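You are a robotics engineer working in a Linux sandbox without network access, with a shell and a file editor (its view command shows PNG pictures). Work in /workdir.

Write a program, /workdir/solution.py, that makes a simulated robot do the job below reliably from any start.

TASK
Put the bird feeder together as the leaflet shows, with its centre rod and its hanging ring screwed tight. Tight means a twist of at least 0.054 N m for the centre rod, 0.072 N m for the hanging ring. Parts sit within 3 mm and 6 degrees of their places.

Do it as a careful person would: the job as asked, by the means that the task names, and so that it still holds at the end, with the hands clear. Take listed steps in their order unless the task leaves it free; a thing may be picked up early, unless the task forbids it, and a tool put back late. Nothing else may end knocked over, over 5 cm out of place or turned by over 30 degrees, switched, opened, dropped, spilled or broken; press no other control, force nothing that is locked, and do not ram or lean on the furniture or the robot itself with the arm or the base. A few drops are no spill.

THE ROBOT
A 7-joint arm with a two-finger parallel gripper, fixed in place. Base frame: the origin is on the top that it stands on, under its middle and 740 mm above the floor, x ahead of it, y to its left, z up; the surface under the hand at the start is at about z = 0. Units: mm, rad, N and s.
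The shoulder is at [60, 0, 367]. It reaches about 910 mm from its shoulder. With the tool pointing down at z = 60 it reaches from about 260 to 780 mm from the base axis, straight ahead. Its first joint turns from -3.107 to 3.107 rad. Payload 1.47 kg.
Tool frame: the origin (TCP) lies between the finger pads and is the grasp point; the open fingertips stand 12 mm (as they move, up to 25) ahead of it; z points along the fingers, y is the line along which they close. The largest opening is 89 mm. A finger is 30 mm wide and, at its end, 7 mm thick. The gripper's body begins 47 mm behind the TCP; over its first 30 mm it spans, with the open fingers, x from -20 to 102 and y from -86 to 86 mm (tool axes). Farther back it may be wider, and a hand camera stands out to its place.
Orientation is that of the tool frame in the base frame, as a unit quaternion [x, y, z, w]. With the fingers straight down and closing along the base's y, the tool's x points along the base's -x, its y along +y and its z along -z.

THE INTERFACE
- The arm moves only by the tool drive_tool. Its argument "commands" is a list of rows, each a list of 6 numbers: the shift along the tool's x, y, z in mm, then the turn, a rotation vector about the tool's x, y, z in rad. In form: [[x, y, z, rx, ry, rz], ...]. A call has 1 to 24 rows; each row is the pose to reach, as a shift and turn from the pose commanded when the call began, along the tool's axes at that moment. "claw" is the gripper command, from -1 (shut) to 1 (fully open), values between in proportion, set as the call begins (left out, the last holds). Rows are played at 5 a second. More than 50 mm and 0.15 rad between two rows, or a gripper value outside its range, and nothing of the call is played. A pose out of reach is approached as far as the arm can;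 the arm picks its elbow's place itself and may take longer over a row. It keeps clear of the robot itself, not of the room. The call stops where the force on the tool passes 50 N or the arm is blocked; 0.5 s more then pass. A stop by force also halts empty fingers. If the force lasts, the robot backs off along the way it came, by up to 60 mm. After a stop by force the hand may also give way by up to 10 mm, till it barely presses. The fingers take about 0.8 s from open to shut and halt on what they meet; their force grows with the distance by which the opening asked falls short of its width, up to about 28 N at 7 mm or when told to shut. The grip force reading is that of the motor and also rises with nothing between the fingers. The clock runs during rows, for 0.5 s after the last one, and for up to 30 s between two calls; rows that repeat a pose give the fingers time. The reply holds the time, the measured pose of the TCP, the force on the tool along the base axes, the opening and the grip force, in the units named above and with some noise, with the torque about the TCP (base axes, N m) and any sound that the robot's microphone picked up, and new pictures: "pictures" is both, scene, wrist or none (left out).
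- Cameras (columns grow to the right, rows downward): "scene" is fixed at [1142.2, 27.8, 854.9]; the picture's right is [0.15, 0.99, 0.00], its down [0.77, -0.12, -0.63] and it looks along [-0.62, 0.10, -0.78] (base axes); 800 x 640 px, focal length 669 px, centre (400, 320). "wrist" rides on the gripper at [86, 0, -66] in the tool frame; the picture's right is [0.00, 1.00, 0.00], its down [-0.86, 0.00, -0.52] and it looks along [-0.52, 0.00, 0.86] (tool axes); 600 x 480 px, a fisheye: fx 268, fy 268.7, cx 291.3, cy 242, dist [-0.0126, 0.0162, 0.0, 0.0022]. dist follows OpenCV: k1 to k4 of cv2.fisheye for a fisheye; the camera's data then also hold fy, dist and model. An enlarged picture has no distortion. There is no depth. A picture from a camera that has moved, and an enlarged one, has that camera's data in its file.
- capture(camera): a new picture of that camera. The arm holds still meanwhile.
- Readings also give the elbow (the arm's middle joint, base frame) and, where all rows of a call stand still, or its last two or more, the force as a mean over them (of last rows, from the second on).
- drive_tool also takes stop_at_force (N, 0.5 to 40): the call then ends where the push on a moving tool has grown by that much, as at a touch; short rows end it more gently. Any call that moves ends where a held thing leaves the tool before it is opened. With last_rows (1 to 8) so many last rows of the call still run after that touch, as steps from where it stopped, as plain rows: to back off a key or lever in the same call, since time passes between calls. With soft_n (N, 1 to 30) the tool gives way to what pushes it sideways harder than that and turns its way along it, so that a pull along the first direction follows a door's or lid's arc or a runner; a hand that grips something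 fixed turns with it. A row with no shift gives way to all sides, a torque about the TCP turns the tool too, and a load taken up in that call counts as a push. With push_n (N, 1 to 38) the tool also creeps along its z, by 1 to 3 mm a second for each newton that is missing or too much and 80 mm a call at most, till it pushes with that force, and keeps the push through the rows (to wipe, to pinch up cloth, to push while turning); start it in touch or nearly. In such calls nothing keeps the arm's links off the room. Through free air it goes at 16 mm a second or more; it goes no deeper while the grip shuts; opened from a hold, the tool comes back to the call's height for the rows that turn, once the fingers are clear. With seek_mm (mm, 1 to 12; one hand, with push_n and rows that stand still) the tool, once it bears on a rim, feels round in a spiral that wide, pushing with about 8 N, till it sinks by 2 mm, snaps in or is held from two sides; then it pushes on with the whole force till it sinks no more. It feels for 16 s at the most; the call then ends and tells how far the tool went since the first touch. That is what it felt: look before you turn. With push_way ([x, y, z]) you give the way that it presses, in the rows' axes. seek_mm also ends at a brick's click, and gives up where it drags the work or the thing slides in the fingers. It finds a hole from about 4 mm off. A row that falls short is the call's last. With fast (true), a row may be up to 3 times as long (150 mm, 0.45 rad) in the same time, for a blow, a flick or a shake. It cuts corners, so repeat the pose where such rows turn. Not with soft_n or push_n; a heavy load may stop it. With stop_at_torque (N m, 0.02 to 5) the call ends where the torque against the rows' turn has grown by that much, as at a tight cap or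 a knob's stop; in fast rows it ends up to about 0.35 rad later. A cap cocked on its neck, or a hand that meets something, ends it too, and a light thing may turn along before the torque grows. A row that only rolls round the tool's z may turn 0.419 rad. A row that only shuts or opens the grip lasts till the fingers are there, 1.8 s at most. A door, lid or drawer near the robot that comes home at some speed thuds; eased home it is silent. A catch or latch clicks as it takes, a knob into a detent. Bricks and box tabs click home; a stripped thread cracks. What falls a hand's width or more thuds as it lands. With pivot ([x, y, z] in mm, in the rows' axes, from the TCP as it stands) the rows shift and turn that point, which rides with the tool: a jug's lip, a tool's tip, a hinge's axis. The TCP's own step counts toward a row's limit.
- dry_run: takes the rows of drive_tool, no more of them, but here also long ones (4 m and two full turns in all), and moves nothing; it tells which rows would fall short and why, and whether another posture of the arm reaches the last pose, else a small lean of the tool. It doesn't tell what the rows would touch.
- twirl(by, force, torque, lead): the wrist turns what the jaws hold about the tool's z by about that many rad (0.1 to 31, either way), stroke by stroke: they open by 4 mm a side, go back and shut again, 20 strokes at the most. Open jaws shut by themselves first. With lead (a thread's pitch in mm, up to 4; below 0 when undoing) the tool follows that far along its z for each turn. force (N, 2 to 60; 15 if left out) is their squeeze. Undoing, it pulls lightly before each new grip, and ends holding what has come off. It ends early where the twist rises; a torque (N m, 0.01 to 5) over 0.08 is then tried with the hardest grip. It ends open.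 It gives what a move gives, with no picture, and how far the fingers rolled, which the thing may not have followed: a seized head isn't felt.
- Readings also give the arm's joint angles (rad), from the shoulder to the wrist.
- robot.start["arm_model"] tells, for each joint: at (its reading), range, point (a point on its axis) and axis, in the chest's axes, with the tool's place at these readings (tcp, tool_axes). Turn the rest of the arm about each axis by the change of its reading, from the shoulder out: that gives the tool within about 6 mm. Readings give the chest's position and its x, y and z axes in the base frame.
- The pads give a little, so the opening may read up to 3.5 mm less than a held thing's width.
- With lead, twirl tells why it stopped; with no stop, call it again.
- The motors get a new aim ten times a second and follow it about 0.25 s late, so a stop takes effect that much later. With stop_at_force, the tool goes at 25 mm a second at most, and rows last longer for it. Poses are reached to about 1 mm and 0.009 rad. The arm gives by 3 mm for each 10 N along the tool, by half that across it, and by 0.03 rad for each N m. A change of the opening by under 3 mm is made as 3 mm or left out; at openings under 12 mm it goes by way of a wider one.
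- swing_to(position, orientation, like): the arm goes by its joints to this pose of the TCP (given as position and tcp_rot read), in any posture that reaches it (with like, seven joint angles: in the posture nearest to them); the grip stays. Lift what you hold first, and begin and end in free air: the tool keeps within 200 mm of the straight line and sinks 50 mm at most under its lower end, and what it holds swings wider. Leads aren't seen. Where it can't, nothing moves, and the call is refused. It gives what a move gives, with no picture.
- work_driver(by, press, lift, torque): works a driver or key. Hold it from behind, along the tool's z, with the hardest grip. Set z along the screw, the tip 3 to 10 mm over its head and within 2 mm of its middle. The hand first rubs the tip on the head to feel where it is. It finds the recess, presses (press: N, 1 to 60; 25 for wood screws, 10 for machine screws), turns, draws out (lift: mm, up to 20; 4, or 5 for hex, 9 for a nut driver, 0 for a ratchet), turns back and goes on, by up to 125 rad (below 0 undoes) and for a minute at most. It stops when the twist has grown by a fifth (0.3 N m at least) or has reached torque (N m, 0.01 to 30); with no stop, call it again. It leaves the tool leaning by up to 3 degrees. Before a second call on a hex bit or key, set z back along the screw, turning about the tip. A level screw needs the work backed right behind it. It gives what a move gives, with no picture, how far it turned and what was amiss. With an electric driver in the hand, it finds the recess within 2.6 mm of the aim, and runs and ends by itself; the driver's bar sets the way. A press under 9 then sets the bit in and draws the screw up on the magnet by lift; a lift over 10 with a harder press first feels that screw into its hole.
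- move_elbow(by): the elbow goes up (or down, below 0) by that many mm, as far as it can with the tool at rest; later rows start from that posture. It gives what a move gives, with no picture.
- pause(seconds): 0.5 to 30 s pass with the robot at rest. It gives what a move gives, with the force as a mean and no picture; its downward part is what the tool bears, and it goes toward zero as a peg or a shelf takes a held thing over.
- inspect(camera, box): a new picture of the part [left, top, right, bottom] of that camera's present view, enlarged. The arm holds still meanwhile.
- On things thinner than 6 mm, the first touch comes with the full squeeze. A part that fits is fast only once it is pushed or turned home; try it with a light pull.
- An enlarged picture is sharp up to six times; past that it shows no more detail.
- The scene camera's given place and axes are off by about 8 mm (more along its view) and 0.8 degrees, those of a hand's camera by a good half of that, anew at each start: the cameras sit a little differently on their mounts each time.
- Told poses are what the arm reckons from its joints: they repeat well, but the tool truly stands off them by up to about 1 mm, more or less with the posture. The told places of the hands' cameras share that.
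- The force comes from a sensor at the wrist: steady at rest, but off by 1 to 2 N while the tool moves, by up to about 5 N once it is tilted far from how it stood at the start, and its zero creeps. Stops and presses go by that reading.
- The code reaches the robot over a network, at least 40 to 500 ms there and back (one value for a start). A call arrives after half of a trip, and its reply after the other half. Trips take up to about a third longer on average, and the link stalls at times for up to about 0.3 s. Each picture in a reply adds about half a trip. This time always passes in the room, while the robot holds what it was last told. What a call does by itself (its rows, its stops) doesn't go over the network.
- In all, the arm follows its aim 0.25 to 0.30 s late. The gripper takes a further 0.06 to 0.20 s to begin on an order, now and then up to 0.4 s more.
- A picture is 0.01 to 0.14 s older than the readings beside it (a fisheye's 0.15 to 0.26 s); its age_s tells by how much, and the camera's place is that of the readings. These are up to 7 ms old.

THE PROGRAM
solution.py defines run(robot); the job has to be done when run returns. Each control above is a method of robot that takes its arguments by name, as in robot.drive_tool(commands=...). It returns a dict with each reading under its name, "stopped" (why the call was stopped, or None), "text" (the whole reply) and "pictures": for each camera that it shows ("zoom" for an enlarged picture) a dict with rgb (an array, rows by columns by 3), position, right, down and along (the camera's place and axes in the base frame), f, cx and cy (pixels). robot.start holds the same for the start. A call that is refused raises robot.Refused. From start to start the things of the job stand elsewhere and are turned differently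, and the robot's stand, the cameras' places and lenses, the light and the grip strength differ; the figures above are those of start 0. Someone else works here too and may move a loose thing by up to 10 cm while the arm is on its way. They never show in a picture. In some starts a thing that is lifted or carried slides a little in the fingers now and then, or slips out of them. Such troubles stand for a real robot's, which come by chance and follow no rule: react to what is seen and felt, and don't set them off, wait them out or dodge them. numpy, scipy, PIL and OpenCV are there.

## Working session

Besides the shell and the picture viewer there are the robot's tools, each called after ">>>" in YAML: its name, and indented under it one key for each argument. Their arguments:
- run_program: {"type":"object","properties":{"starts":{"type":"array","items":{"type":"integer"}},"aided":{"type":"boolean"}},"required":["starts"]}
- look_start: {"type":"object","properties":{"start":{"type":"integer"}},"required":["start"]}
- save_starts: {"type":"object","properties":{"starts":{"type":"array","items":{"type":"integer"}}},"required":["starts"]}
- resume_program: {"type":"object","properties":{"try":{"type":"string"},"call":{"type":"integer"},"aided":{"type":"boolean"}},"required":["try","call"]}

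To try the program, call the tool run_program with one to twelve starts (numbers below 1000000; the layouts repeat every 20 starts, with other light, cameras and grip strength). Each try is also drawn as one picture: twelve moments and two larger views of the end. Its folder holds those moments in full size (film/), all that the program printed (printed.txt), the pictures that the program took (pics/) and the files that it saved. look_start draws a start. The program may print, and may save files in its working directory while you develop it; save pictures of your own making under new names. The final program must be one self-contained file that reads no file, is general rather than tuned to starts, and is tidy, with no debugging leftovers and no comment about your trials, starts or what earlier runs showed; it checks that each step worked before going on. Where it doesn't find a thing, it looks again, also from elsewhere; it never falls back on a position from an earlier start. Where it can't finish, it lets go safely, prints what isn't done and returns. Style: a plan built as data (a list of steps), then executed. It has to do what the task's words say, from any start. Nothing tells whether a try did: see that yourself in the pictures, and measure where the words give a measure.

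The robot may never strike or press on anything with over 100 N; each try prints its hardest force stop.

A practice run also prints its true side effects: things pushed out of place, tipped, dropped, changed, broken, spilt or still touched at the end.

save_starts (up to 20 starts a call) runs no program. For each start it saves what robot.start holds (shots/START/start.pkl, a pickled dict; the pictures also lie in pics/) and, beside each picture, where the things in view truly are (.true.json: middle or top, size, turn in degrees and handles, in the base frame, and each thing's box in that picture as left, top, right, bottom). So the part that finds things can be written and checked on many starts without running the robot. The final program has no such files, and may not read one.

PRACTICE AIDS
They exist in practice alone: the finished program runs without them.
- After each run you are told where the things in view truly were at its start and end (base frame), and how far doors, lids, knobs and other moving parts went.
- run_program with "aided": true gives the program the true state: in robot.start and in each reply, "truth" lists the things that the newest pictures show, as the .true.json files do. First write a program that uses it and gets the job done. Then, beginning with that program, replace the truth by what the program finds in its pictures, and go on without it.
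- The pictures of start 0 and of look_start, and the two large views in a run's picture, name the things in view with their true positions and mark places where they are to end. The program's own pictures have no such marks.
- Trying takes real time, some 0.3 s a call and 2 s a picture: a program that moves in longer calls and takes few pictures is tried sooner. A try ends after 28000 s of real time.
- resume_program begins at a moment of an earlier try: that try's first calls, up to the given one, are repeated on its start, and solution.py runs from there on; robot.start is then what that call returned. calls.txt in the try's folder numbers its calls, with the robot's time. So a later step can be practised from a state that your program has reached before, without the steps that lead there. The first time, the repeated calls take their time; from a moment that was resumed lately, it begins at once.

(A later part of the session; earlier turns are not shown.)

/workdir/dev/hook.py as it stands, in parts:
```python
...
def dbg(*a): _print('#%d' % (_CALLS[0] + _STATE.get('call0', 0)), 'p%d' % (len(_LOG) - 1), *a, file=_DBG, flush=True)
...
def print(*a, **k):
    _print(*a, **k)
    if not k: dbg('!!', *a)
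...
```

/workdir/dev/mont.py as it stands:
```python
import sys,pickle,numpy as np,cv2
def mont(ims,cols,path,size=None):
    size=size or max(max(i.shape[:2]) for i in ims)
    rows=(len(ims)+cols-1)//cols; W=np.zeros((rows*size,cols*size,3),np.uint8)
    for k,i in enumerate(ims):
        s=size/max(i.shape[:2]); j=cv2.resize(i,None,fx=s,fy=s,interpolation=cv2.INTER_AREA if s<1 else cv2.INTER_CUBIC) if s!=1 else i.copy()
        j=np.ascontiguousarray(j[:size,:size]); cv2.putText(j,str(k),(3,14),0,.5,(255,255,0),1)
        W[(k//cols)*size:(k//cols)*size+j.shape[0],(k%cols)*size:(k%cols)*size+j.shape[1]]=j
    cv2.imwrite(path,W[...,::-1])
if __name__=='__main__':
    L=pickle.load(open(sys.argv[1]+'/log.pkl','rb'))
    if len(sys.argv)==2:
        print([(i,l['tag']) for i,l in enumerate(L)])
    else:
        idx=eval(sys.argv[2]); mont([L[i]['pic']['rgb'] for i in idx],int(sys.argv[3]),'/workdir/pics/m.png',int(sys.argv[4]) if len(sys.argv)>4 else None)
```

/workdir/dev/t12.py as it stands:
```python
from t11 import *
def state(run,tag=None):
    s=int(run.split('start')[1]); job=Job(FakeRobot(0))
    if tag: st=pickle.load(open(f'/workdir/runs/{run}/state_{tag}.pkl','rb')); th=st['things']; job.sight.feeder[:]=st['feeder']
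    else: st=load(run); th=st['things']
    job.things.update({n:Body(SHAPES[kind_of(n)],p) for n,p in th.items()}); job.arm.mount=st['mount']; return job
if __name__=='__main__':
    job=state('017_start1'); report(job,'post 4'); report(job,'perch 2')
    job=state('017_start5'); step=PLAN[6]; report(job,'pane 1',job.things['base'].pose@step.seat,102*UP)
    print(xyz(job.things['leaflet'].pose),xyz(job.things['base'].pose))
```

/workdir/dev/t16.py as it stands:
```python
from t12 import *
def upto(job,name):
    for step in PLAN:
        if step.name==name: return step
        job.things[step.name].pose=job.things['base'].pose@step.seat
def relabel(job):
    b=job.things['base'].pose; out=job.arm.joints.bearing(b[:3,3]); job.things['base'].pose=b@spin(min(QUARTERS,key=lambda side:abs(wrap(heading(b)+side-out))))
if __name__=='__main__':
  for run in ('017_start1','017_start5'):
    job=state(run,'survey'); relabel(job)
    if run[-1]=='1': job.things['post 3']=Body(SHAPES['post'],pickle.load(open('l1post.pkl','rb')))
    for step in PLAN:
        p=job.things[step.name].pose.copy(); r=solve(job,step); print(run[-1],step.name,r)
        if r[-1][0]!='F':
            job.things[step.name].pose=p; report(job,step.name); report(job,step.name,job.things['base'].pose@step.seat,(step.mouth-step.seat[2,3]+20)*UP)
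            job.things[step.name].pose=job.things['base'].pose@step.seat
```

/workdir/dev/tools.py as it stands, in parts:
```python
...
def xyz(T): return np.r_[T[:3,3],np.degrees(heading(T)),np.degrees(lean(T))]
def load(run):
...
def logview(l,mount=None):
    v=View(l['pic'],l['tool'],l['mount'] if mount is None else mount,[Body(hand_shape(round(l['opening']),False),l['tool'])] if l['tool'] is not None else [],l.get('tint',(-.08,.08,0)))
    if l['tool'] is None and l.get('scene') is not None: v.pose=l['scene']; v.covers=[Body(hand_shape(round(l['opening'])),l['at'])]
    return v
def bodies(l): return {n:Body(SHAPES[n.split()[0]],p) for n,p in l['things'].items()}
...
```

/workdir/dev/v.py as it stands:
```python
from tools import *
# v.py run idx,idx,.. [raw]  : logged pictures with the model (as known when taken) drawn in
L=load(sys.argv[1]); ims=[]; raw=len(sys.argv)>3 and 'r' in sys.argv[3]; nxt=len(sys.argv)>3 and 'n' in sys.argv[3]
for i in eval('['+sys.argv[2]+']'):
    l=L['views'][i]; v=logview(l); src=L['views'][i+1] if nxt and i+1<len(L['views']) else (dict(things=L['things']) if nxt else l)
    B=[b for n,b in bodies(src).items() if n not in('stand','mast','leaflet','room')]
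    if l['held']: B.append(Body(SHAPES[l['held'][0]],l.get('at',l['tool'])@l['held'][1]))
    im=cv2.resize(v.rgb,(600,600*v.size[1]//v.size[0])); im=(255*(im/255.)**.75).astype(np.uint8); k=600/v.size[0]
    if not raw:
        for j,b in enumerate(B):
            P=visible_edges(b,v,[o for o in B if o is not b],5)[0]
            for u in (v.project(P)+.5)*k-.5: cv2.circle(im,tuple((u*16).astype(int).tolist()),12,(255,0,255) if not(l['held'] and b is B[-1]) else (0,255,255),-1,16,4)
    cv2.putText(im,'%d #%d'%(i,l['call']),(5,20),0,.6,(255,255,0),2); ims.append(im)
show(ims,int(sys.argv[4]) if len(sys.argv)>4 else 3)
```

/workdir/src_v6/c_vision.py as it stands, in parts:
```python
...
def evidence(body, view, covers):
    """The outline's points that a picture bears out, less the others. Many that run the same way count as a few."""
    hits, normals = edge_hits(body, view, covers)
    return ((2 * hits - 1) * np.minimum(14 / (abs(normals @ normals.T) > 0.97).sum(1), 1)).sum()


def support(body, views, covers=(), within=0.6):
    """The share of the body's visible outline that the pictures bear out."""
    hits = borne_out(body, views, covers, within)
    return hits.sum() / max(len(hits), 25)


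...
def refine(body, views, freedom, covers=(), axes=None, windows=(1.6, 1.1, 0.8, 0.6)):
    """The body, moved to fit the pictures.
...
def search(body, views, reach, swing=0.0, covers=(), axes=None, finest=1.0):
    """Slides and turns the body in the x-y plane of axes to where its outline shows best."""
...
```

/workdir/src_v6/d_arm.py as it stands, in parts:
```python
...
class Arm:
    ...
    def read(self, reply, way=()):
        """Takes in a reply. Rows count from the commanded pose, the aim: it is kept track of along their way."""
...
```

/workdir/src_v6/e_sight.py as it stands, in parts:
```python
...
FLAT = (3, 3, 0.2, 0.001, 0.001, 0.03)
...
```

View /workdir/runs/026_start60/film.png

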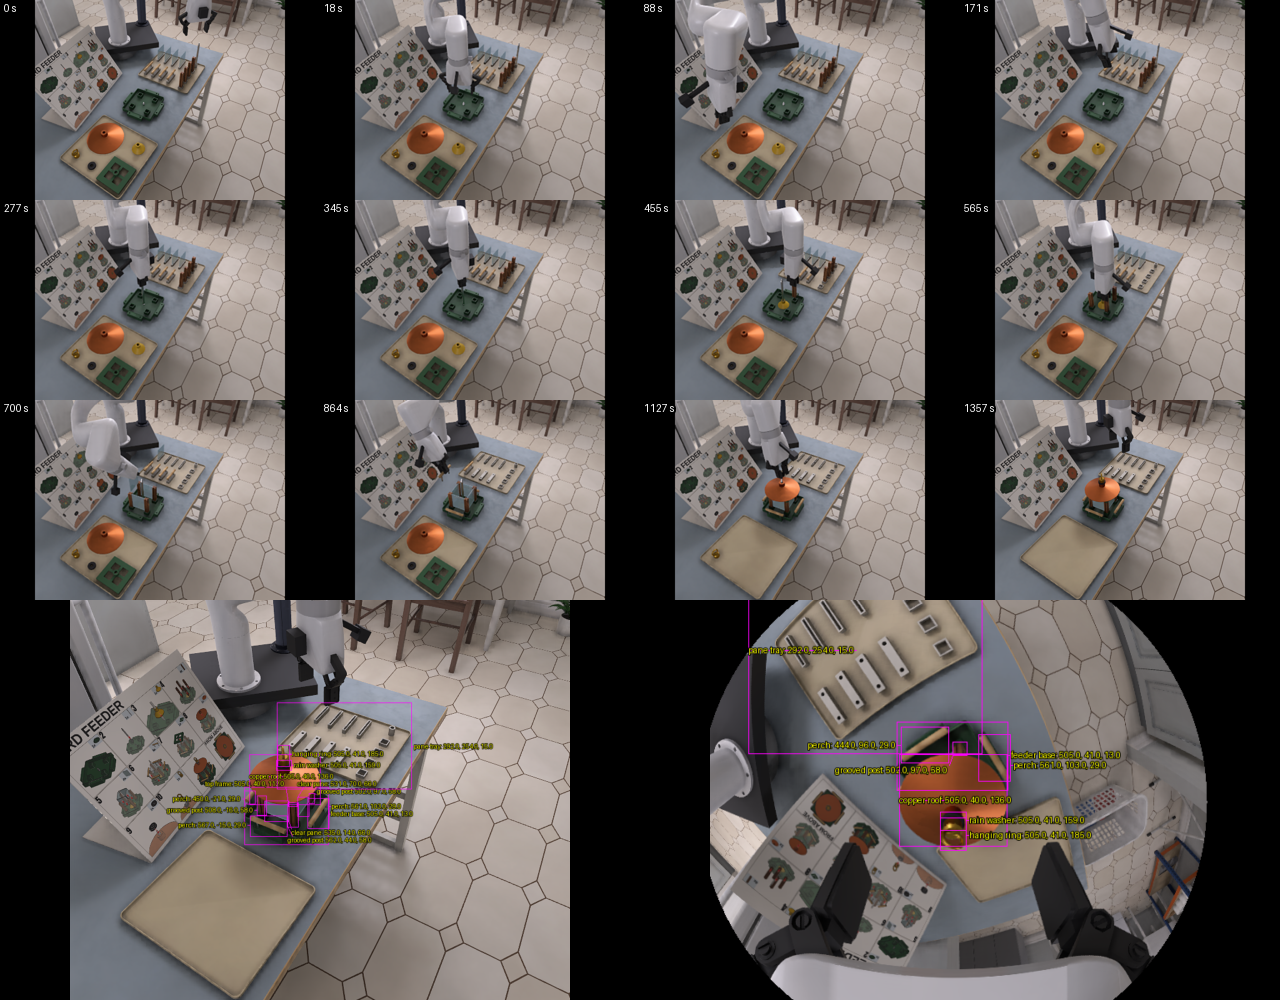

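```bash
cd /workdir; f=runs/026_start60; sed -n '/== survey/,/== rod 1/p' $f/dbg.log | grep -v "stroke\|gap\|merits" | cut -c1-170; sed -n '/== roof/,/== washer/p' $f/dbg.log | grep -v merits | cut -c1-170; cat dev/t19.py | head -50
```

```text
#26 p9 !! == survey call 26 real 291
#26 p9 plan rod 1 final grip 0 [296.51 391.39 151.49  59.6 ]
#30 p10 confirm rod 1 0.47 [-0.01  2.78  0.    4.07]
#30 p10 !! rod 1: the part is not where it was seen
#36 p12 follow rack 0.53 [-0.14 -0.56 -0.34  0.04]
#36 p12 above rod 1 0.00 [0. 0. 0.] 0.00 2.0
#36 p12   loose 0.19 [345.15 378.52   4.   -13.63   0.  ] True
#36 p12   loose 0.34 [385.36 443.88   6.8    0.08   9.67] False
#36 p12   loose 0.40 [127.59 284.82   9.59 134.73  89.84] True
#36 p12   loose 0.21 [333.24 380.34   4.53  44.28  89.46] True
#36 p12   loose 0.07 [ 448.92  263.85    2.35 -135.24   89.87] True
#36 p12 spot rod 1 0.40 [127.59 284.82   9.59 134.73  89.84]
#42 p14 follow rack 0.70 [ 0.15  0.64 -0.47  0.01]
#42 p14 above rod 1 0.00 [0. 0. 0.] 0.00 2.0
#42 p14   loose 0.77 [294.17 392.39   4.    49.6    0.  ] True
#42 p14   loose 0.18 [379.65 229.06   4.    -3.24   0.  ] True
#42 p14   loose 0.18 [328.17 285.61   4.    -9.18   0.  ] True
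#42 p14   loose 0.45 [ 484.19  342.77    5.37 -134.6    87.38] True
#42 p14   loose 0.36 [381.87 447.72  10.85  44.81  92.86] True
#42 p14   loose 0.40 [354.53 477.79   8.82  45.52  81.95] False
#42 p14 spot rod 1 0.62 [294.17 392.39   4.    49.6    0.  ]
#48 p16 follow base 0.52 [ 0.59  0.3  -0.71  0.02]
#48 p16 above rod 1 0.23 [-0.15  0.29  0.17] 0.23 9.3
#48 p16   loose 0.20 [375.62 101.88   0.   -27.24   0.  ] True
#48 p16   loose 0.17 [560.29 -44.97   0.     4.32   0.  ] True
#48 p16   loose 0.16 [523.85 136.45   0.    11.08   0.  ] True
#48 p16   loose 0.36 [306.42  74.05   0.87 134.61  90.02] True
#48 p16   loose 0.20 [489.68 257.71  -4.18 -43.61  87.93] True
#48 p16   loose 0.33 [413.93 177.76   3.34 -45.91  91.8 ] True
#48 p16 spot rod 1 0.62 [294.17 392.39   4.    49.6    0.  ]
#54 p18 follow tray 1.00 [ 0.09  0.   -0.52  0.05]
#54 p18 above rod 1 0.12 [0. 0. 0.] 0.08 2.0
#54 p18   loose 0.24 [761.13 -99.43   4.    29.24   0.  ] True
#54 p18   loose 0.37 [ 709.81 -326.87   18.18  131.9    90.97] True
#54 p18   loose 0.37 [ 758.65 -282.05   17.55  132.7    88.7 ] True
#54 p18   loose 0.36 [ 906.79 -146.22   18.4   -47.31   90.46] True
#54 p18 spot rod 1 0.62 [294.17 392.39   4.    49.6    0.  ]
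#54 p18 plan rod 1 final grip 0 [294.17 392.39 151.85  64.6 ]
#58 p19 confirm rod 1 0.93 [-0.13 -0.11 -0.03  0.  ]
#68 p21 follow base 0.74 [-0.16 -0.48 -0.8   0.05]
#69 p22 side view 0.88 [0.26 0.31 5.15] [ 7.29 -5.08 -3.12]
#69 p22 load 0.86 [-0.5   0.55 -0.03] [-0.15  0.   -0.11] ['0.79/138', '0.95/111']
#71 p22 lower [0.07 0.73 0.42] [-0.8  0.   0.6]
#72 p22 start thread 15 [-2.6  0.5  1.6] [-0.02 -0.01  0.01] None
#77 p24 follow base 0.80 [-0.93  0.31 -0.79 -0.04]
#77 p24 above rod 1 0.89 [0.02 0.29 0.2 ] 0.89 1.5
#82 p26 follow base 0.79 [ 1.22 -0.13 -0.9   0.04]
#82 p26 above rod 1 0.90 [-0.05 -0.13  0.22] 0.91 1.5
#122 p26 twists [ 70.  80.  30.  30.  80.  80. 100. 100.]
#122 p26 tight with 0.57 mm left
#127 p28 follow base 0.78 [-0.64 -0.18 -0.52  0.64]
#127 p28 above rod 1 0.84 [-0.08 -0.03 -0.29] 0.85 1.0
#127 p28 !! == rod 1 call 127 real 825
#476 p122 !! == roof call 476 real 2504
#476 p122 plan washer final grip 1 [ 759.46 -216.74   32.73  -15.61]
#480 p123 confirm washer 0.90 [-0.26 -1.11 -0.11  0.01]
#483 p123 gap 27.9 [ 0.  -0.5  1.1]
#488 p125 follow base 0.78 [ 0.28  0.54 -0.42  0.02]
#489 p126 side view 0.85 [0.03 0.54 4.26] [10.14 -4.31  0.06]
#489 p126 load 0.36 [10.3  -4.51 -0.01] [-28.65 -11.04  10.84] ['0.35/212', '0.39/38']
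#490 p126 !! washer: the part slipped out of the fingers
#496 p128 follow base 0.73 [-0.35 -0.05 -0.13 -0.12]
#496 p128 above washer 0.36 [ 0.3  -0.39 -0.16] 0.31 1.6
#496 p128   loose 0.90 [ 778.49 -148.78   -0.49   41.82    3.75] True
#496 p128 spot washer 0.90 [ 778.49 -148.78   -0.49   41.82    3.75]
#505 p131 study washer 0.69 [ 778.34 -145.67    4.     38.82    0.  ] [ 778.34 -145.67    7.5 ]
#505 p131 study washer 0.68 [ 778.34 -145.67    4.   -143.77    0.  ] [ 778.34 -145.67    7.5 ]
#505 p131 study washer 0.68 [ 778.33 -145.67    4.     54.      0.  ] [ 778.33 -145.67    7.5 ]
#505 p131 study washer 0.68 [ 778.36 -145.67    4.     60.95    0.  ] [ 778.36 -145.67    7.5 ]
#505 p131 study washer 0.69 [ 779.16 -145.9     8.86   51.54  163.49] [ 778.17 -145.74    5.51]
#505 p131 study washer 0.68 [ 778.35 -145.67    4.     37.      0.  ] [ 778.35 -145.67    7.5 ]
#505 p131 study washer 0.68 [ 778.34 -145.67    4.     36.61    0.  ] [ 778.34 -145.67    7.5 ]
#505 p131 !! washer: no grip is in reach
#514 p134 study washer 0.85 [ 778.7  -146.31    9.79   65.77  172.21] [ 778.41 -145.93    6.33]
#514 p134 study washer 0.84 [ 778.77 -146.34    9.89 -112.94  171.36] [ 778.41 -145.95    6.43]
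#514 p134 study washer 0.74 [ 778.88 -146.51    9.88   46.24  163.31] [ 778.34 -145.66    6.53]
#514 p134 study washer 0.86 [ 778.77 -146.3     9.97   65.74  171.77] [ 778.41 -145.96    6.5 ]
#514 p134 plan washer final grip 1 [ 783.71 -150.6    30.98  -39.18]
#518 p135 confirm washer 0.89 [ 0.3  -0.68  0.15  0.01]
#521 p135 gap 29.6 [ 0.1 -0.4  1.3]
#526 p137 follow base 0.79 [ 0.07 -0.39 -0.34  0.15]
#527 p138 side view 0.84 [0.4  0.66 4.56] [ 9.79 -3.01 -0.47]
#527 p138 load 0.85 [-2.65  1.36  0.  ] [ 0.32 -4.3  -9.31] ['0.85/210', '0.78/22']
#527 p138 replan (True, 'base')
#532 p140 follow base 0.86 [-0.11  0.1  -0.36 -0.11]
#533 p141 side view 0.84 [0.33 0.77 4.22] [10.44 -4.19 -2.04]
#533 p141 load 0.96 [-0.31  0.43  0.1 ] [-1.14 -0.13  0.13] ['0.95/214', '0.97/59']
#535 p141 lower [0.23 0.41 1.93] [-1.3 -0.5  4.8]
#540 p143 follow base 0.77 [ 0.28 -0.1  -0.31 -0.1 ]
#540 p143 above washer 0.79 [ 0.46 -0.06  1.27] 0.80 2.0
#540 p143 !! == washer call 540 real 2790
from t16 import *
# Monte-Carlo of displaced parts
run=sys.argv[1]; rng=np.random.default_rng(int(sys.argv[2])); names=sys.argv[3].split(','); N=int(sys.argv[4])
for name in names:
  kind=kind_of(name)
  for tilt in KINDS[kind].tilts:
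    out=[]
    for n in range(N):
        job=state(run,'survey'); relabel(job)
        for k,H in HOLDERS.items():
            for j,h in enumerate(H,1): job.things[f'{k} {j}']=Body(SHAPES[k],job.things['rack'].pose@h)
        home=job.things[name].centre
        for _ in range(3000):
            p=home*(1,1,0)+np.r_[rng.uniform(-120,120,2),0]; b=resting(kind,rad(tilt),rng.uniform(0,6.28),p+job.space.floor_at(p)*UP)
            loc=carry(inv(job.things['rack'].pose),b.vertices)
            if loc[:,1].min()>-80 and job.space.clear(Body(b.shape,raised(b.pose,4)),3.5,[name]): break
        else: out.append('noplace'); continue
        step=upto(job,name); job.things[name]=b; c=b.centre; t=time.time(); r=solve(job,step)
        ok=r[-1][0] not in 'NL'
        out.append(('%d'%len(r) if ok else 'X%s(%.0f,%.0f,%.0f)'%('L'*(r[-1][0]=='L'),c[0],c[1],np.degrees(heading(b.pose))))+('[%.0fs]'%(time.time()-t) if time.time()-t>20 else ''))
    print(run[-1],name,tilt,*out,flush=True)
```

```bash
cd /workdir/dev; cat t16.py | head -30; cat t11.py | head -40; for r in 026_start60 026_start68 026_start70 026_start62 026_start73; do timeout 100 python3 t19.py $r 1 washer 12; done
```

```text
from t12 import *
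def upto(job,name):
    for step in PLAN:
        if step.name==name: return step
        job.things[step.name].pose=job.things['base'].pose@step.seat
def relabel(job):
    b=job.things['base'].pose; out=job.arm.joints.bearing(b[:3,3]); job.things['base'].pose=b@spin(min(QUARTERS,key=lambda side:abs(wrap(heading(b)+side-out))))
if __name__=='__main__':
  for run in ('017_start1','017_start5'):
    job=state(run,'survey'); relabel(job)
    if run[-1]=='1': job.things['post 3']=Body(SHAPES['post'],pickle.load(open('l1post.pkl','rb')))
    for step in PLAN:
        p=job.things[step.name].pose.copy(); r=solve(job,step); print(run[-1],step.name,r)
        if r[-1][0]!='F':
            job.things[step.name].pose=p; report(job,step.name); report(job,step.name,job.things['base'].pose@step.seat,(step.mouth-step.seat[2,3]+20)*UP)
            job.things[step.name].pose=job.things['base'].pose@step.seat
from t7 import *
from collections import Counter
def why(job,name,part,grip,lift):
    P=job.planner; tool,wide=part@grip.tool,grip.opening
    if tool[2,2]>-.45: return 'tilt'
    if abs(P.joints.wrist_turn(tool))>WRIST_LIMIT: return 'wrist'
    checks=[(tool,wide,.7),(shifted(tool,lift),grip.width,3),(backed(tool,HOVER),wide,5),(tool,grip.width,.7)]+[(shifted(tool,h*unit(lift)),grip.width,2) for h in np.arange(12,norm(lift),20)]+[(backed(tool,d),wide,2) for d in (15,35)]
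    for k,(at,o,m) in enumerate(checks):
        b=Body(hand_shape(round(o)),at)
        if b.vertices[:,2].min()<m: return 'table'
        for n,other in job.things.items():
            need=m+ROUGHLY_KNOWN.get(n,0)
            if n!=name and gap_between(b,other,need)<need: return '%s@%d'%(n,k)
    post=[P.joints.solve(at) for at,_,_ in checks[:3]]
    if any(a is None for a in post): return 'ik'+''.join('x' if a is None else '-' for a in post)
    if not all(job.space.links_clear(a,5) for a in post): return 'links'
    if np.ptp(post,axis=0).max()>.9: return 'ptp'
    return 'ok'
def report(job,name,part=None,lift=None):
    kind=kind_of(name); part=job.things[name].pose if part is None else part; lift=job.planner.lift(name) if lift is None else lift
    print(name,xyz(part),'lift',lift)
    for k,g in enumerate(KINDS[kind].grips):
        c=Counter(why(job,name,part@a,g,lift) for a in KINDS[kind].symmetries)
        if set(c)!={'tilt'} and (kind!='frame' or k<22): print('  g%d'%k,dict(c))
if __name__=='__main__':
    job=nominal(int(sys.argv[1])); name=sys.argv[2]
    for step in PLAN:
        if step.name==name: break
        job.things[step.name].pose=job.things['base'].pose@step.seat
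    print({n:xyz(b.pose)[[0,1,3]] for n,b in job.things.items() if n in ('base','rack','tray','leaflet')})
    report(job,name)
    if len(sys.argv)>3: report(job,name,job.things['base'].pose@step.seat,(step.mouth-step.seat[2,3]+20)*UP)
0 washer 0 1 1 1 1 1 X(867,-300,174) 1 1 1 1 X(875,-277,92) 1
8 washer 0 X(935,-262,152) X(906,-239,-162) X(831,-309,-136) 1 X(896,-291,-71) X(939,-301,174) X(922,-236,-148) X(907,-322,-63) X(873,-294,143) X(947,-279,92) X(875,-306,135) 1
0 washer 0 X(938,-193,152) X(909,-169,-162) 1 1 X(899,-222,-71) X(942,-231,174) X(925,-166,-148) X(910,-252,-63) X(876,-225,143) X(949,-209,92) X(878,-237,135) 1
2 washer 0 1 1 1 1 1 1 1 1 1 1 1 1
3 washer 0 1 1 1 1 1 1 1 1 1 1 1 1
```

```bash
cd /workdir/dev; timeout 100 python3 v.py 026_start60 "10,123,127,129,130,131" r 3
```

```text
(no output)
```

View /workdir/pics/m.png

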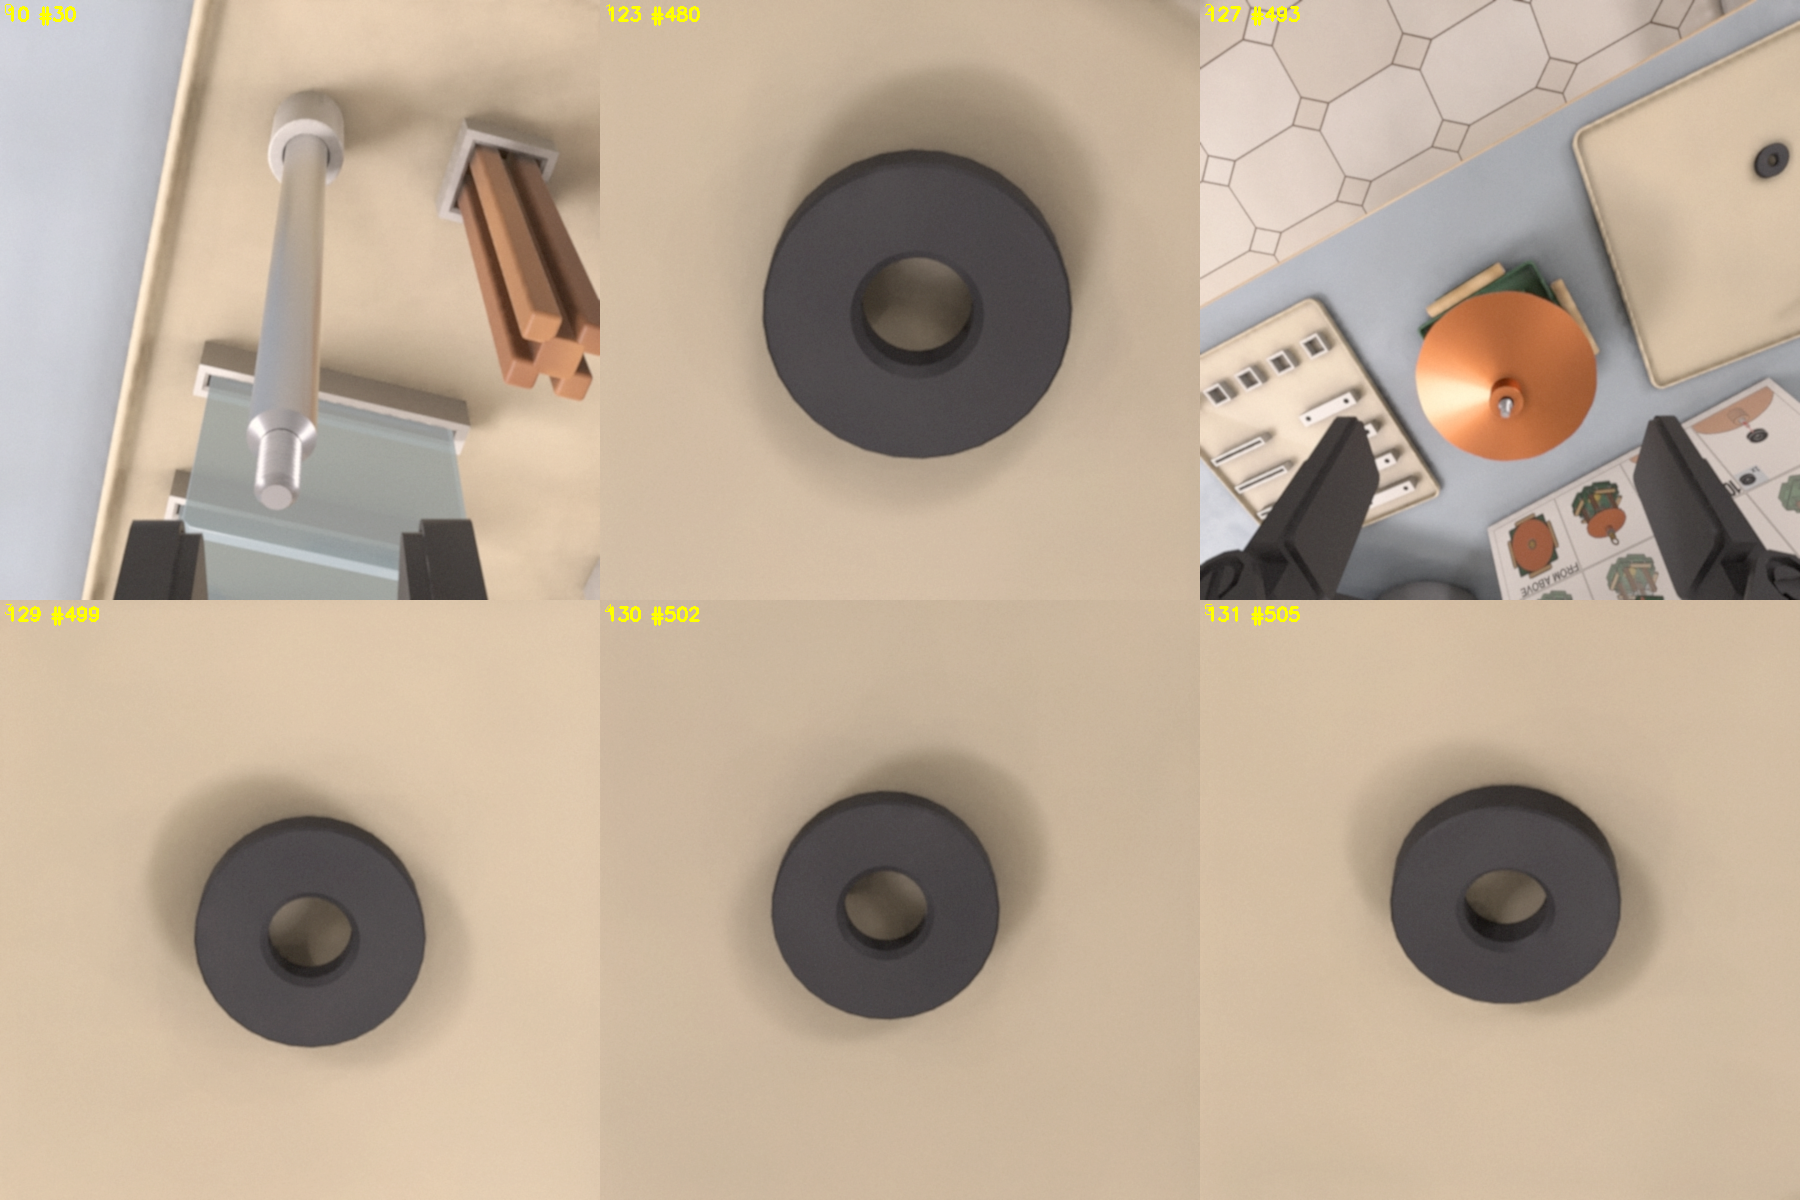

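```bash
cd /workdir/dev; cat > t61.py <<'E'
import re,glob,sys
for d in sorted(glob.glob('../runs/02[2456]*')):
    try: L=open(d+'/dbg.log').read().split('\n'); C={int(l.split()[0]):l for l in open(d+'/calls.log')}
    except Exception: continue
    for i,l in enumerate(L):
        if 'plan washer' in l:
            seg=L[i:i+14]; g=next((s for s in seg if ' gap ' in s),None)
            if not g: continue
            c=int(g.split()[0][1:]); gaps=[re.search(r'gap ([\d.]+)',C[k]).group(1) for k in range(c,c+4) if 'gap' in C[k]]
            pos=re.search(r'-> [\d.]+ (\[.*?\]) f (\[.*?\])',C[c]); ld=next((s for s in seg if ' load ' in s),'')
            print(d[8:],l.split('plan washer')[1][:52],'at',pos.group(1).split(',')[2],'fz',pos.group(2).split(',')[2],gaps,'LEFT' if any('left the tool' in C[k] for k in range(c,c+4)) else '',ld.split('load')[-1].split("['")[0])
E
python3 t61.py | tr -s ' ' | cut -c1-190
```

```text
022_start10 final grip 3 [ 827.7 -148.48 32.97 -5.51] at 33.0] fz -0.3] ['30.4', '38.0', '28.9', '28.9'] LEFT 0.35 [10.04 -3.59 -0.33] [24.24 14.12 8.35] 
022_start10 final grip 3 [ 830.16 -148.04 32.97 -16.64] at 33.3] fz 0.3] ['29.1', '29.1', '29.1', '29.1'] 0.90 [-0.3 0.27 -0.11] [-0.67 -0.31 -1.06] 
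022_start12 final grip 3 [ 799.76 -224.79 32.97 -15.38] at 33.4] fz 1.2] ['30.0', '30.0', '30.0', '30.0'] 0.90 [-0.68 0.22 0.17] [-1.6 -0.75 -0.51] 
022_start13 final grip 4 [ 198.57 -197.94 32.97 -56.92] at 33.0] fz 1.0] ['29.7', '30.0', '30.0', '30.0'] 0.93 [-0.62 0.2 0.1 ] [-0.23 0.11 -0.58] 
022_start16 final grip 1 [ 767.43 -195.66 32.73 -13.35] at 33.1] fz 0.5] ['29.1', '29.1', '29.1', '29.1'] 0.87 [-0.86 0.67 -0.27] [ 0.7 0.18 -0.59] 
022_start17 final grip 1 [ 752.11 -230.9 32.73 -17.8 ] at 33.5] fz 1.8] ['29.2', '29.2', '29.2', '29.2'] 0.95 [-0.93 0.49 -0.3 ] [ 1.04 0.28 -0.43] 
022_start18 final grip 3 [ 818.71 -229.53 32.97 -13.72] at 33.1] fz 0.4] ['29.7', '29.7', '29.7', '29.7'] 0.96 [-0.94 0.76 -0.18] [ 0.89 0.41 -1.37] 
022_start19 final grip 3 [ 818.83 -228.81 32.97 -19.96] at 33.1] fz 0.7] ['28.9', '28.9', '28.9', '28.9'] 0.37 [ -0.93 -11.12 -0.46] [16.81 20.32 53.65] 
022_start19 final grip 3 [ 817.54 -230.12 32.97 -9.57] at 32.9] fz -0.3] ['29.9', '29.9', '29.9', '29.9'] LEFT 0.90 [-1.32 0.44 0.05] [ 1.15 0.54 -1.08] 
024_start14 final grip 1 [ 812.58 -147.17 32.73 -10.63] at 33.5] fz 0.1] ['29.7', '29.7', '29.7', '29.7'] 0.90 [-1.76 1.57 -0.01] [-1.19 -0.32 -0.95] 
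024_start20 final grip 1 [ 758.48 -218.34 32.73 -9.89] at 32.8] fz -0.8] ['29.7', '29.7', '29.7', '29.7'] 0.93 [-1.76 1.66 -0.39] [0.14 0.04 0.02] 
024_start22 final grip 2 [ 8.47 -288.92 32.73 -99.78] at 32.5] fz 0.3] ['28.9', '27.6', '27.6', '27.6'] LEFT 0.30 [ -2.11 -11.25 -0.08] [-0.05 0.01 0.79] 
024_start22 final grip 2 [ 7.95 -289.46 32.73 -105. ] at 32.7] fz 0.6] ['29.3', '29.3', '28.3', '28.3'] 0.96 [-0.8 2.62 -0.15] [ 0.58 -0.15 -0.97] 
024_start24 final grip 5 [ 825.31 -254.31 28.64 -0. ] at 28.8] fz 0.1] ['28.3', '28.3', '28.3', '28.3'] 0.88 [-0.65 0.49 -0.14] [ 1.13 0.73 -1.06] 
024_start25 final grip 4 [ 197.07 -194.9 32.97 -58.49] at 33.6] fz -1.1] ['29.3', '29.3', '29.3', '29.3'] 0.95 [-1.7 1.05 -0.36] [ 0.02 -0.01 -0.19] 
024_start28 final grip 3 [ 826.77 -214.58 32.97 -20.5 ] at 33.4] fz 0.0] ['28.4', '28.4', '28.4', '28.4'] 0.91 [-0.32 0.58 0.01] [-0.83 -0.4 -1.4 ] 
024_start32 final grip 3 [ 799.42 -225.6 32.97 -15.27] at 33.1] fz -0.5] ['29.7', '29.7', '29.7', '29.7'] 0.88 [-1.19 0.75 -0.12] [ 1.71 0.82 -0.84] 
024_start34 final grip 1 [ 811.64 -147.25 32.73 -16.32] at 33.3] fz 0.5] ['29.6', '29.6', '29.6', '29.6'] 0.93 [-1.09 1.06 -0.07] [-1.46 -0.4 -1.17] 
025_start21 final grip 3 [ 820. -227.53 32.97 -9.32] at 33.6] fz 0.2] ['29.7', '29.7', '29.7', '29.7'] 0.90 [-1.41 0.73 0.07] [ 0.26 0.17 -0.48] 
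025_start23 final grip 1 [ 814.13 -146.54 32.73 -5.5 ] at 33.6] fz 2.8] ['30.1', '30.1', '30.1', '30.1'] 0.89 [-0.66 0.75 0.17] [-0.03 -0.02 -1.12] 
025_start31 final grip 5 [ 845.83 -228.86 28.64 -16.31] at 29.9] fz 2.4] ['28.7', '28.7', '28.7', '28.7'] LEFT 0.90 [-0.01 -1.59 0.2 ] [-0.82 -0.52 -0.68] 
025_start34 final grip 1 [ 811.99 -147.18 32.73 -4.17] at 32.9] fz 0.4] ['30.0', '30.0', '30.0', '30.0'] 0.94 [-1.31 1.14 0.05] [-0.94 -0.26 -1.16] 
025_start41 final grip 3 [ 817. -229.24 32.97 -21.02] at 33.0] fz 0.6] ['28.4', '28.4', '28.4', '28.4'] 0.93 [ 1.33 -0.25 -0.49] [-0.95 4.46 -2.26] 
025_start44 final grip 5 [ 823.62 -255.33 28.64 4.44] at 29.3] fz 2.9] ['28.8', '28.8', '28.8', '28.8'] 0.88 [ 0.01 -0.21 -0.28] [ 0.11 0.08 -2.55] 
025_start45 final grip 4 [ 197.17 -195.36 32.97 -52.57] at 32.8] fz 0.1] ['29.5', '29.5', '29.5', '29.5'] 0.90 [-1.72 1.48 -0.17] [ 0.87 -0.4 0.21] 
025_start46 final grip 3 [ 819.9 -228.81 32.97 -19.36] at 33.3] fz -0.9] ['28.3', '28.3', '28.3', '28.3'] 0.97 [-0.88 0.63 -0.31] [ 0.85 0.39 -1.5 ] 
025_start49 final grip 4 [ 196.26 -193.38 32.97 -61.89] at 33.2] fz 3.4] ['28.9', '28.9', '28.9', '28.9'] 0.94 [-1.75 1.07 -0.17] [ 0.51 -0.24 -0.26] 
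025_start51 final grip 5 [ 845.74 -227.6 28.64 -14.15] at 29.3] fz 2.2] ['26.8', '40.8', '40.8', '40.8'] 0.83 [-0.01 -0.31 -0.13] [ 1.01 0.66 -0.46] 
025_start51 final grip 5 [ 845.42 -227.42 28.66 -29.15] at 29.4] fz 1.2] ['29.2', '29.2', '29.2', '29.2'] 0.83 [-0.01 -0.31 -0.13] [ 1.01 0.66 -0.46] 
025_start52 final grip 3 [ 800.4 -225.22 32.97 -20.42] at 33.4] fz 1.5] ['29.1', '29.1', '29.1', '29.1'] 0.94 [-0.62 0.43 0.13] [ 2.2 1.05 -1.03] 
025_start58 final grip 3 [ 817.67 -229.95 32.97 -11.01] at 33.4] fz -0.3] ['29.0', '29.7', '29.0', '29.0'] 0.96 [-1.2 1.49 -0.3 ] [ 0.51 0.24 -1.29] 
026_start60 final grip 1 [ 759.46 -216.74 32.73 -15.61] at 32.5] fz 1.1] ['27.9', '27.9', '27.9', '27.9'] 0.36 [10.3 -4.51 -0.01] [-28.65 -11.04 10.84] 
026_start60 final grip 1 [ 783.71 -150.6 30.98 -39.18] at 31.0] fz 1.3] ['29.6', '29.6', '29.6', '29.6'] 0.85 [-2.65 1.36 0. ] [ 0.32 -4.3 -9.31] 
026_start61 final grip 3 [ 820.04 -228.35 32.97 -23.26] at 33.3] fz 0.3] ['28.5', '28.5', '28.5', '28.5'] 0.91 [-0.8 0.53 -0.21] [0.04 0.02 0.54] 
026_start62 final grip 2 [ 8.83 -290.13 32.73 -101.38] at 33.1] fz 0.9] ['29.6', '29.6', '29.6', '29.6'] 0.97 [-1.84 1.69 -0.1 ] [ 1.57 -0.4 -0.34] 
026_start63 final grip 1 [ 814.87 -147.26 32.73 -12.98] at 33.4] fz 0.8] ['30.0', '29.7', '29.7', '29.7'] 0.90 [-1.82 0.38 0.27] [-0.45 -0.13 -0.71] 
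026_start68 final grip 3 [ 826.37 -216.36 32.97 -10.99] at 33.2] fz 0.3] ['29.0', '29.0', '29.0', '29.0'] 0.92 [-0.68 0.77 -0.03] [ 0.58 0.28 -0.56] 
026_start69 final grip 4 [ 196.42 -193.01 32.97 -49.39] at 33.1] fz 1.6] ['29.6', '29.6', '29.6', '29.6'] 0.93 [-1.47 1.62 -0.22] [ 0.32 -0.15 -0.32] 
026_start70 final grip 3 [ 829.55 -147.46 32.97 -15.06] at 33.9] fz 0.3] ['29.2', '28.8', '28.8', '28.8'] LEFT 0.90 [-0.66 1.04 -0. ] [ 0.13 0.06 -0.8 ] 
026_start71 final grip 5 [ 844.73 -228.08 28.64 -24.04] at 29.3] fz 1.6] ['28.5', '28.5', '28.5', '28.5'] 0.90 [-0.76 0.35 -0.26] [ 1.88 1.23 -1.56] 
026_start73 final grip 4 [ 199.05 -197.47 32.97 -53.64] at 33.2] fz 1.8] ['29.2', '29.2', '29.2', '29.2'] 0.93 [-1.13 0.87 -0.27] [ 0.35 -0.16 -0.48] 
026_start76 final grip 1 [ 765.05 -197.31 32.73 -9.14] at 33.0] fz -0.4] ['28.5', '28.5', '28.5', '28.5'] 0.92 [-0.97 0.43 -0.22] [-0.81 -0.22 -1.35] 
026_start77 final grip 1 [ 750.52 -232.51 32.73 -19.51] at 32.9] fz -0.5] ['28.9', '28.9', '28.9', '28.9'] 0.95 [-0.67 0.38 -0.1 ] [ 0.28 0.07 -0.1 ] 
026_start79 final grip 3 [ 820.07 -230.02 32.97 -13.79] at 33.7] fz 1.2] ['29.3', '29.3', '29.3', '29.3'] 0.88 [-1.13 1.22 -0.03] [ 0.74 0.34 -0.09] 
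```

```bash
cd /workdir/dev; cat > t62.py <<'E'
from tools import *
import re
def dbg(*a): pass
# replay of confirm with the rival's figures
for d in sorted(glob.glob('../runs/02[56]*')):
    rows=[m for m in re.finditer(r'#(\d+) p(\d+) confirm (\w+(?: \d)?) (0\.\d\d) (.*)',open(d+'/dbg.log').read()) if float(m.group(4))<0.72]
    if not rows: continue
    L=load(d[8:])
    for m in rows:
        l=L['views'][int(m.group(2))]; v=logview(l); B=bodies(l); body=B.pop(m.group(3)); cov=list(B.values())
        riv=search(body,[v],5,0.06,cov,finest=0.7)
        fits=[refine(b,[v],FLAT,cov) for b in (body,riv)]
        print(d[8:],m.group(2),m.group(3),m.group(4),['%.2f e%.0f %s'%(support(f,[v],cov),evidence(f,v,cov),(xyz(f.pose)-xyz(body.pose))[[0,1,3]]) for f in fits],flush=True)
E
timeout 500 python3 t62.py; grep -n "rod 1\|survey rack" ../runs/026_start60/dbg.log | head -5
```

```text
025_start34 84 perch 2 0.45 ['0.12 e-31 [ 0.2  -0.4   0.46]', '0.45 e-12 [5.32 5.72 1.44]']
025_start44 103 frame 0.29 ['0.09 e-53 [-1.01  1.17  0.04]', '0.29 e-37 [-6.85 -4.6  -0.02]']
025_start45 139 ring 0.70 ['0.70 e38 [-0.56  0.97  0.  ]', '0.71 e41 [-0.49  1.09  4.98]']
025_start46 102 frame 0.24 ['0.06 e-54 [ 0.28 -0.47  0.23]', '0.24 e-37 [5.33 5.87 1.38]']
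026_start60 10 rod 1 0.47 ['0.35 e-19 [-0.83  0.72  0.15]', '0.48 e-5 [-0.03  2.76  4.05]']
026_start70 20 cone 0.03 ['0.03 e-84 [ 0.06  1.25 -0.  ]', '0.07 e-80 [-5.86  0.73 -1.89]']
026_start77 85 perch 1 0.35 ['0.09 e-35 [-0.76  0.36 -0.06]', '0.35 e-31 [-1.03 -5.01 -0.04]']
026_start77 94 perch 1 0.37 ['0.37 e-27 [ 0.61 -0.54  0.01]', '0.48 e-29 [ 4.85 -0.34  0.07]']
026_start79 109 roof 0.05 ['0.05 e-79 [ 0.42  0.54 -0.  ]', '0.07 e-77 [-6.17 -5.95 -1.5 ]']
8:#20 p7 survey rack [431.43 253.55   0.   134.59   0.  ] lost ['rod 1']
15:#20 p7 spot rod 1 0.66 [293.34 392.34   3.67 134.59   1.28]
29:#26 p9 plan rod 1 final grip 0 [296.51 391.39 151.49  59.6 ]
30:#30 p10 confirm rod 1 0.47 [-0.01  2.78  0.    4.07]
31:#30 p10 !! rod 1: the part is not where it was seen
```

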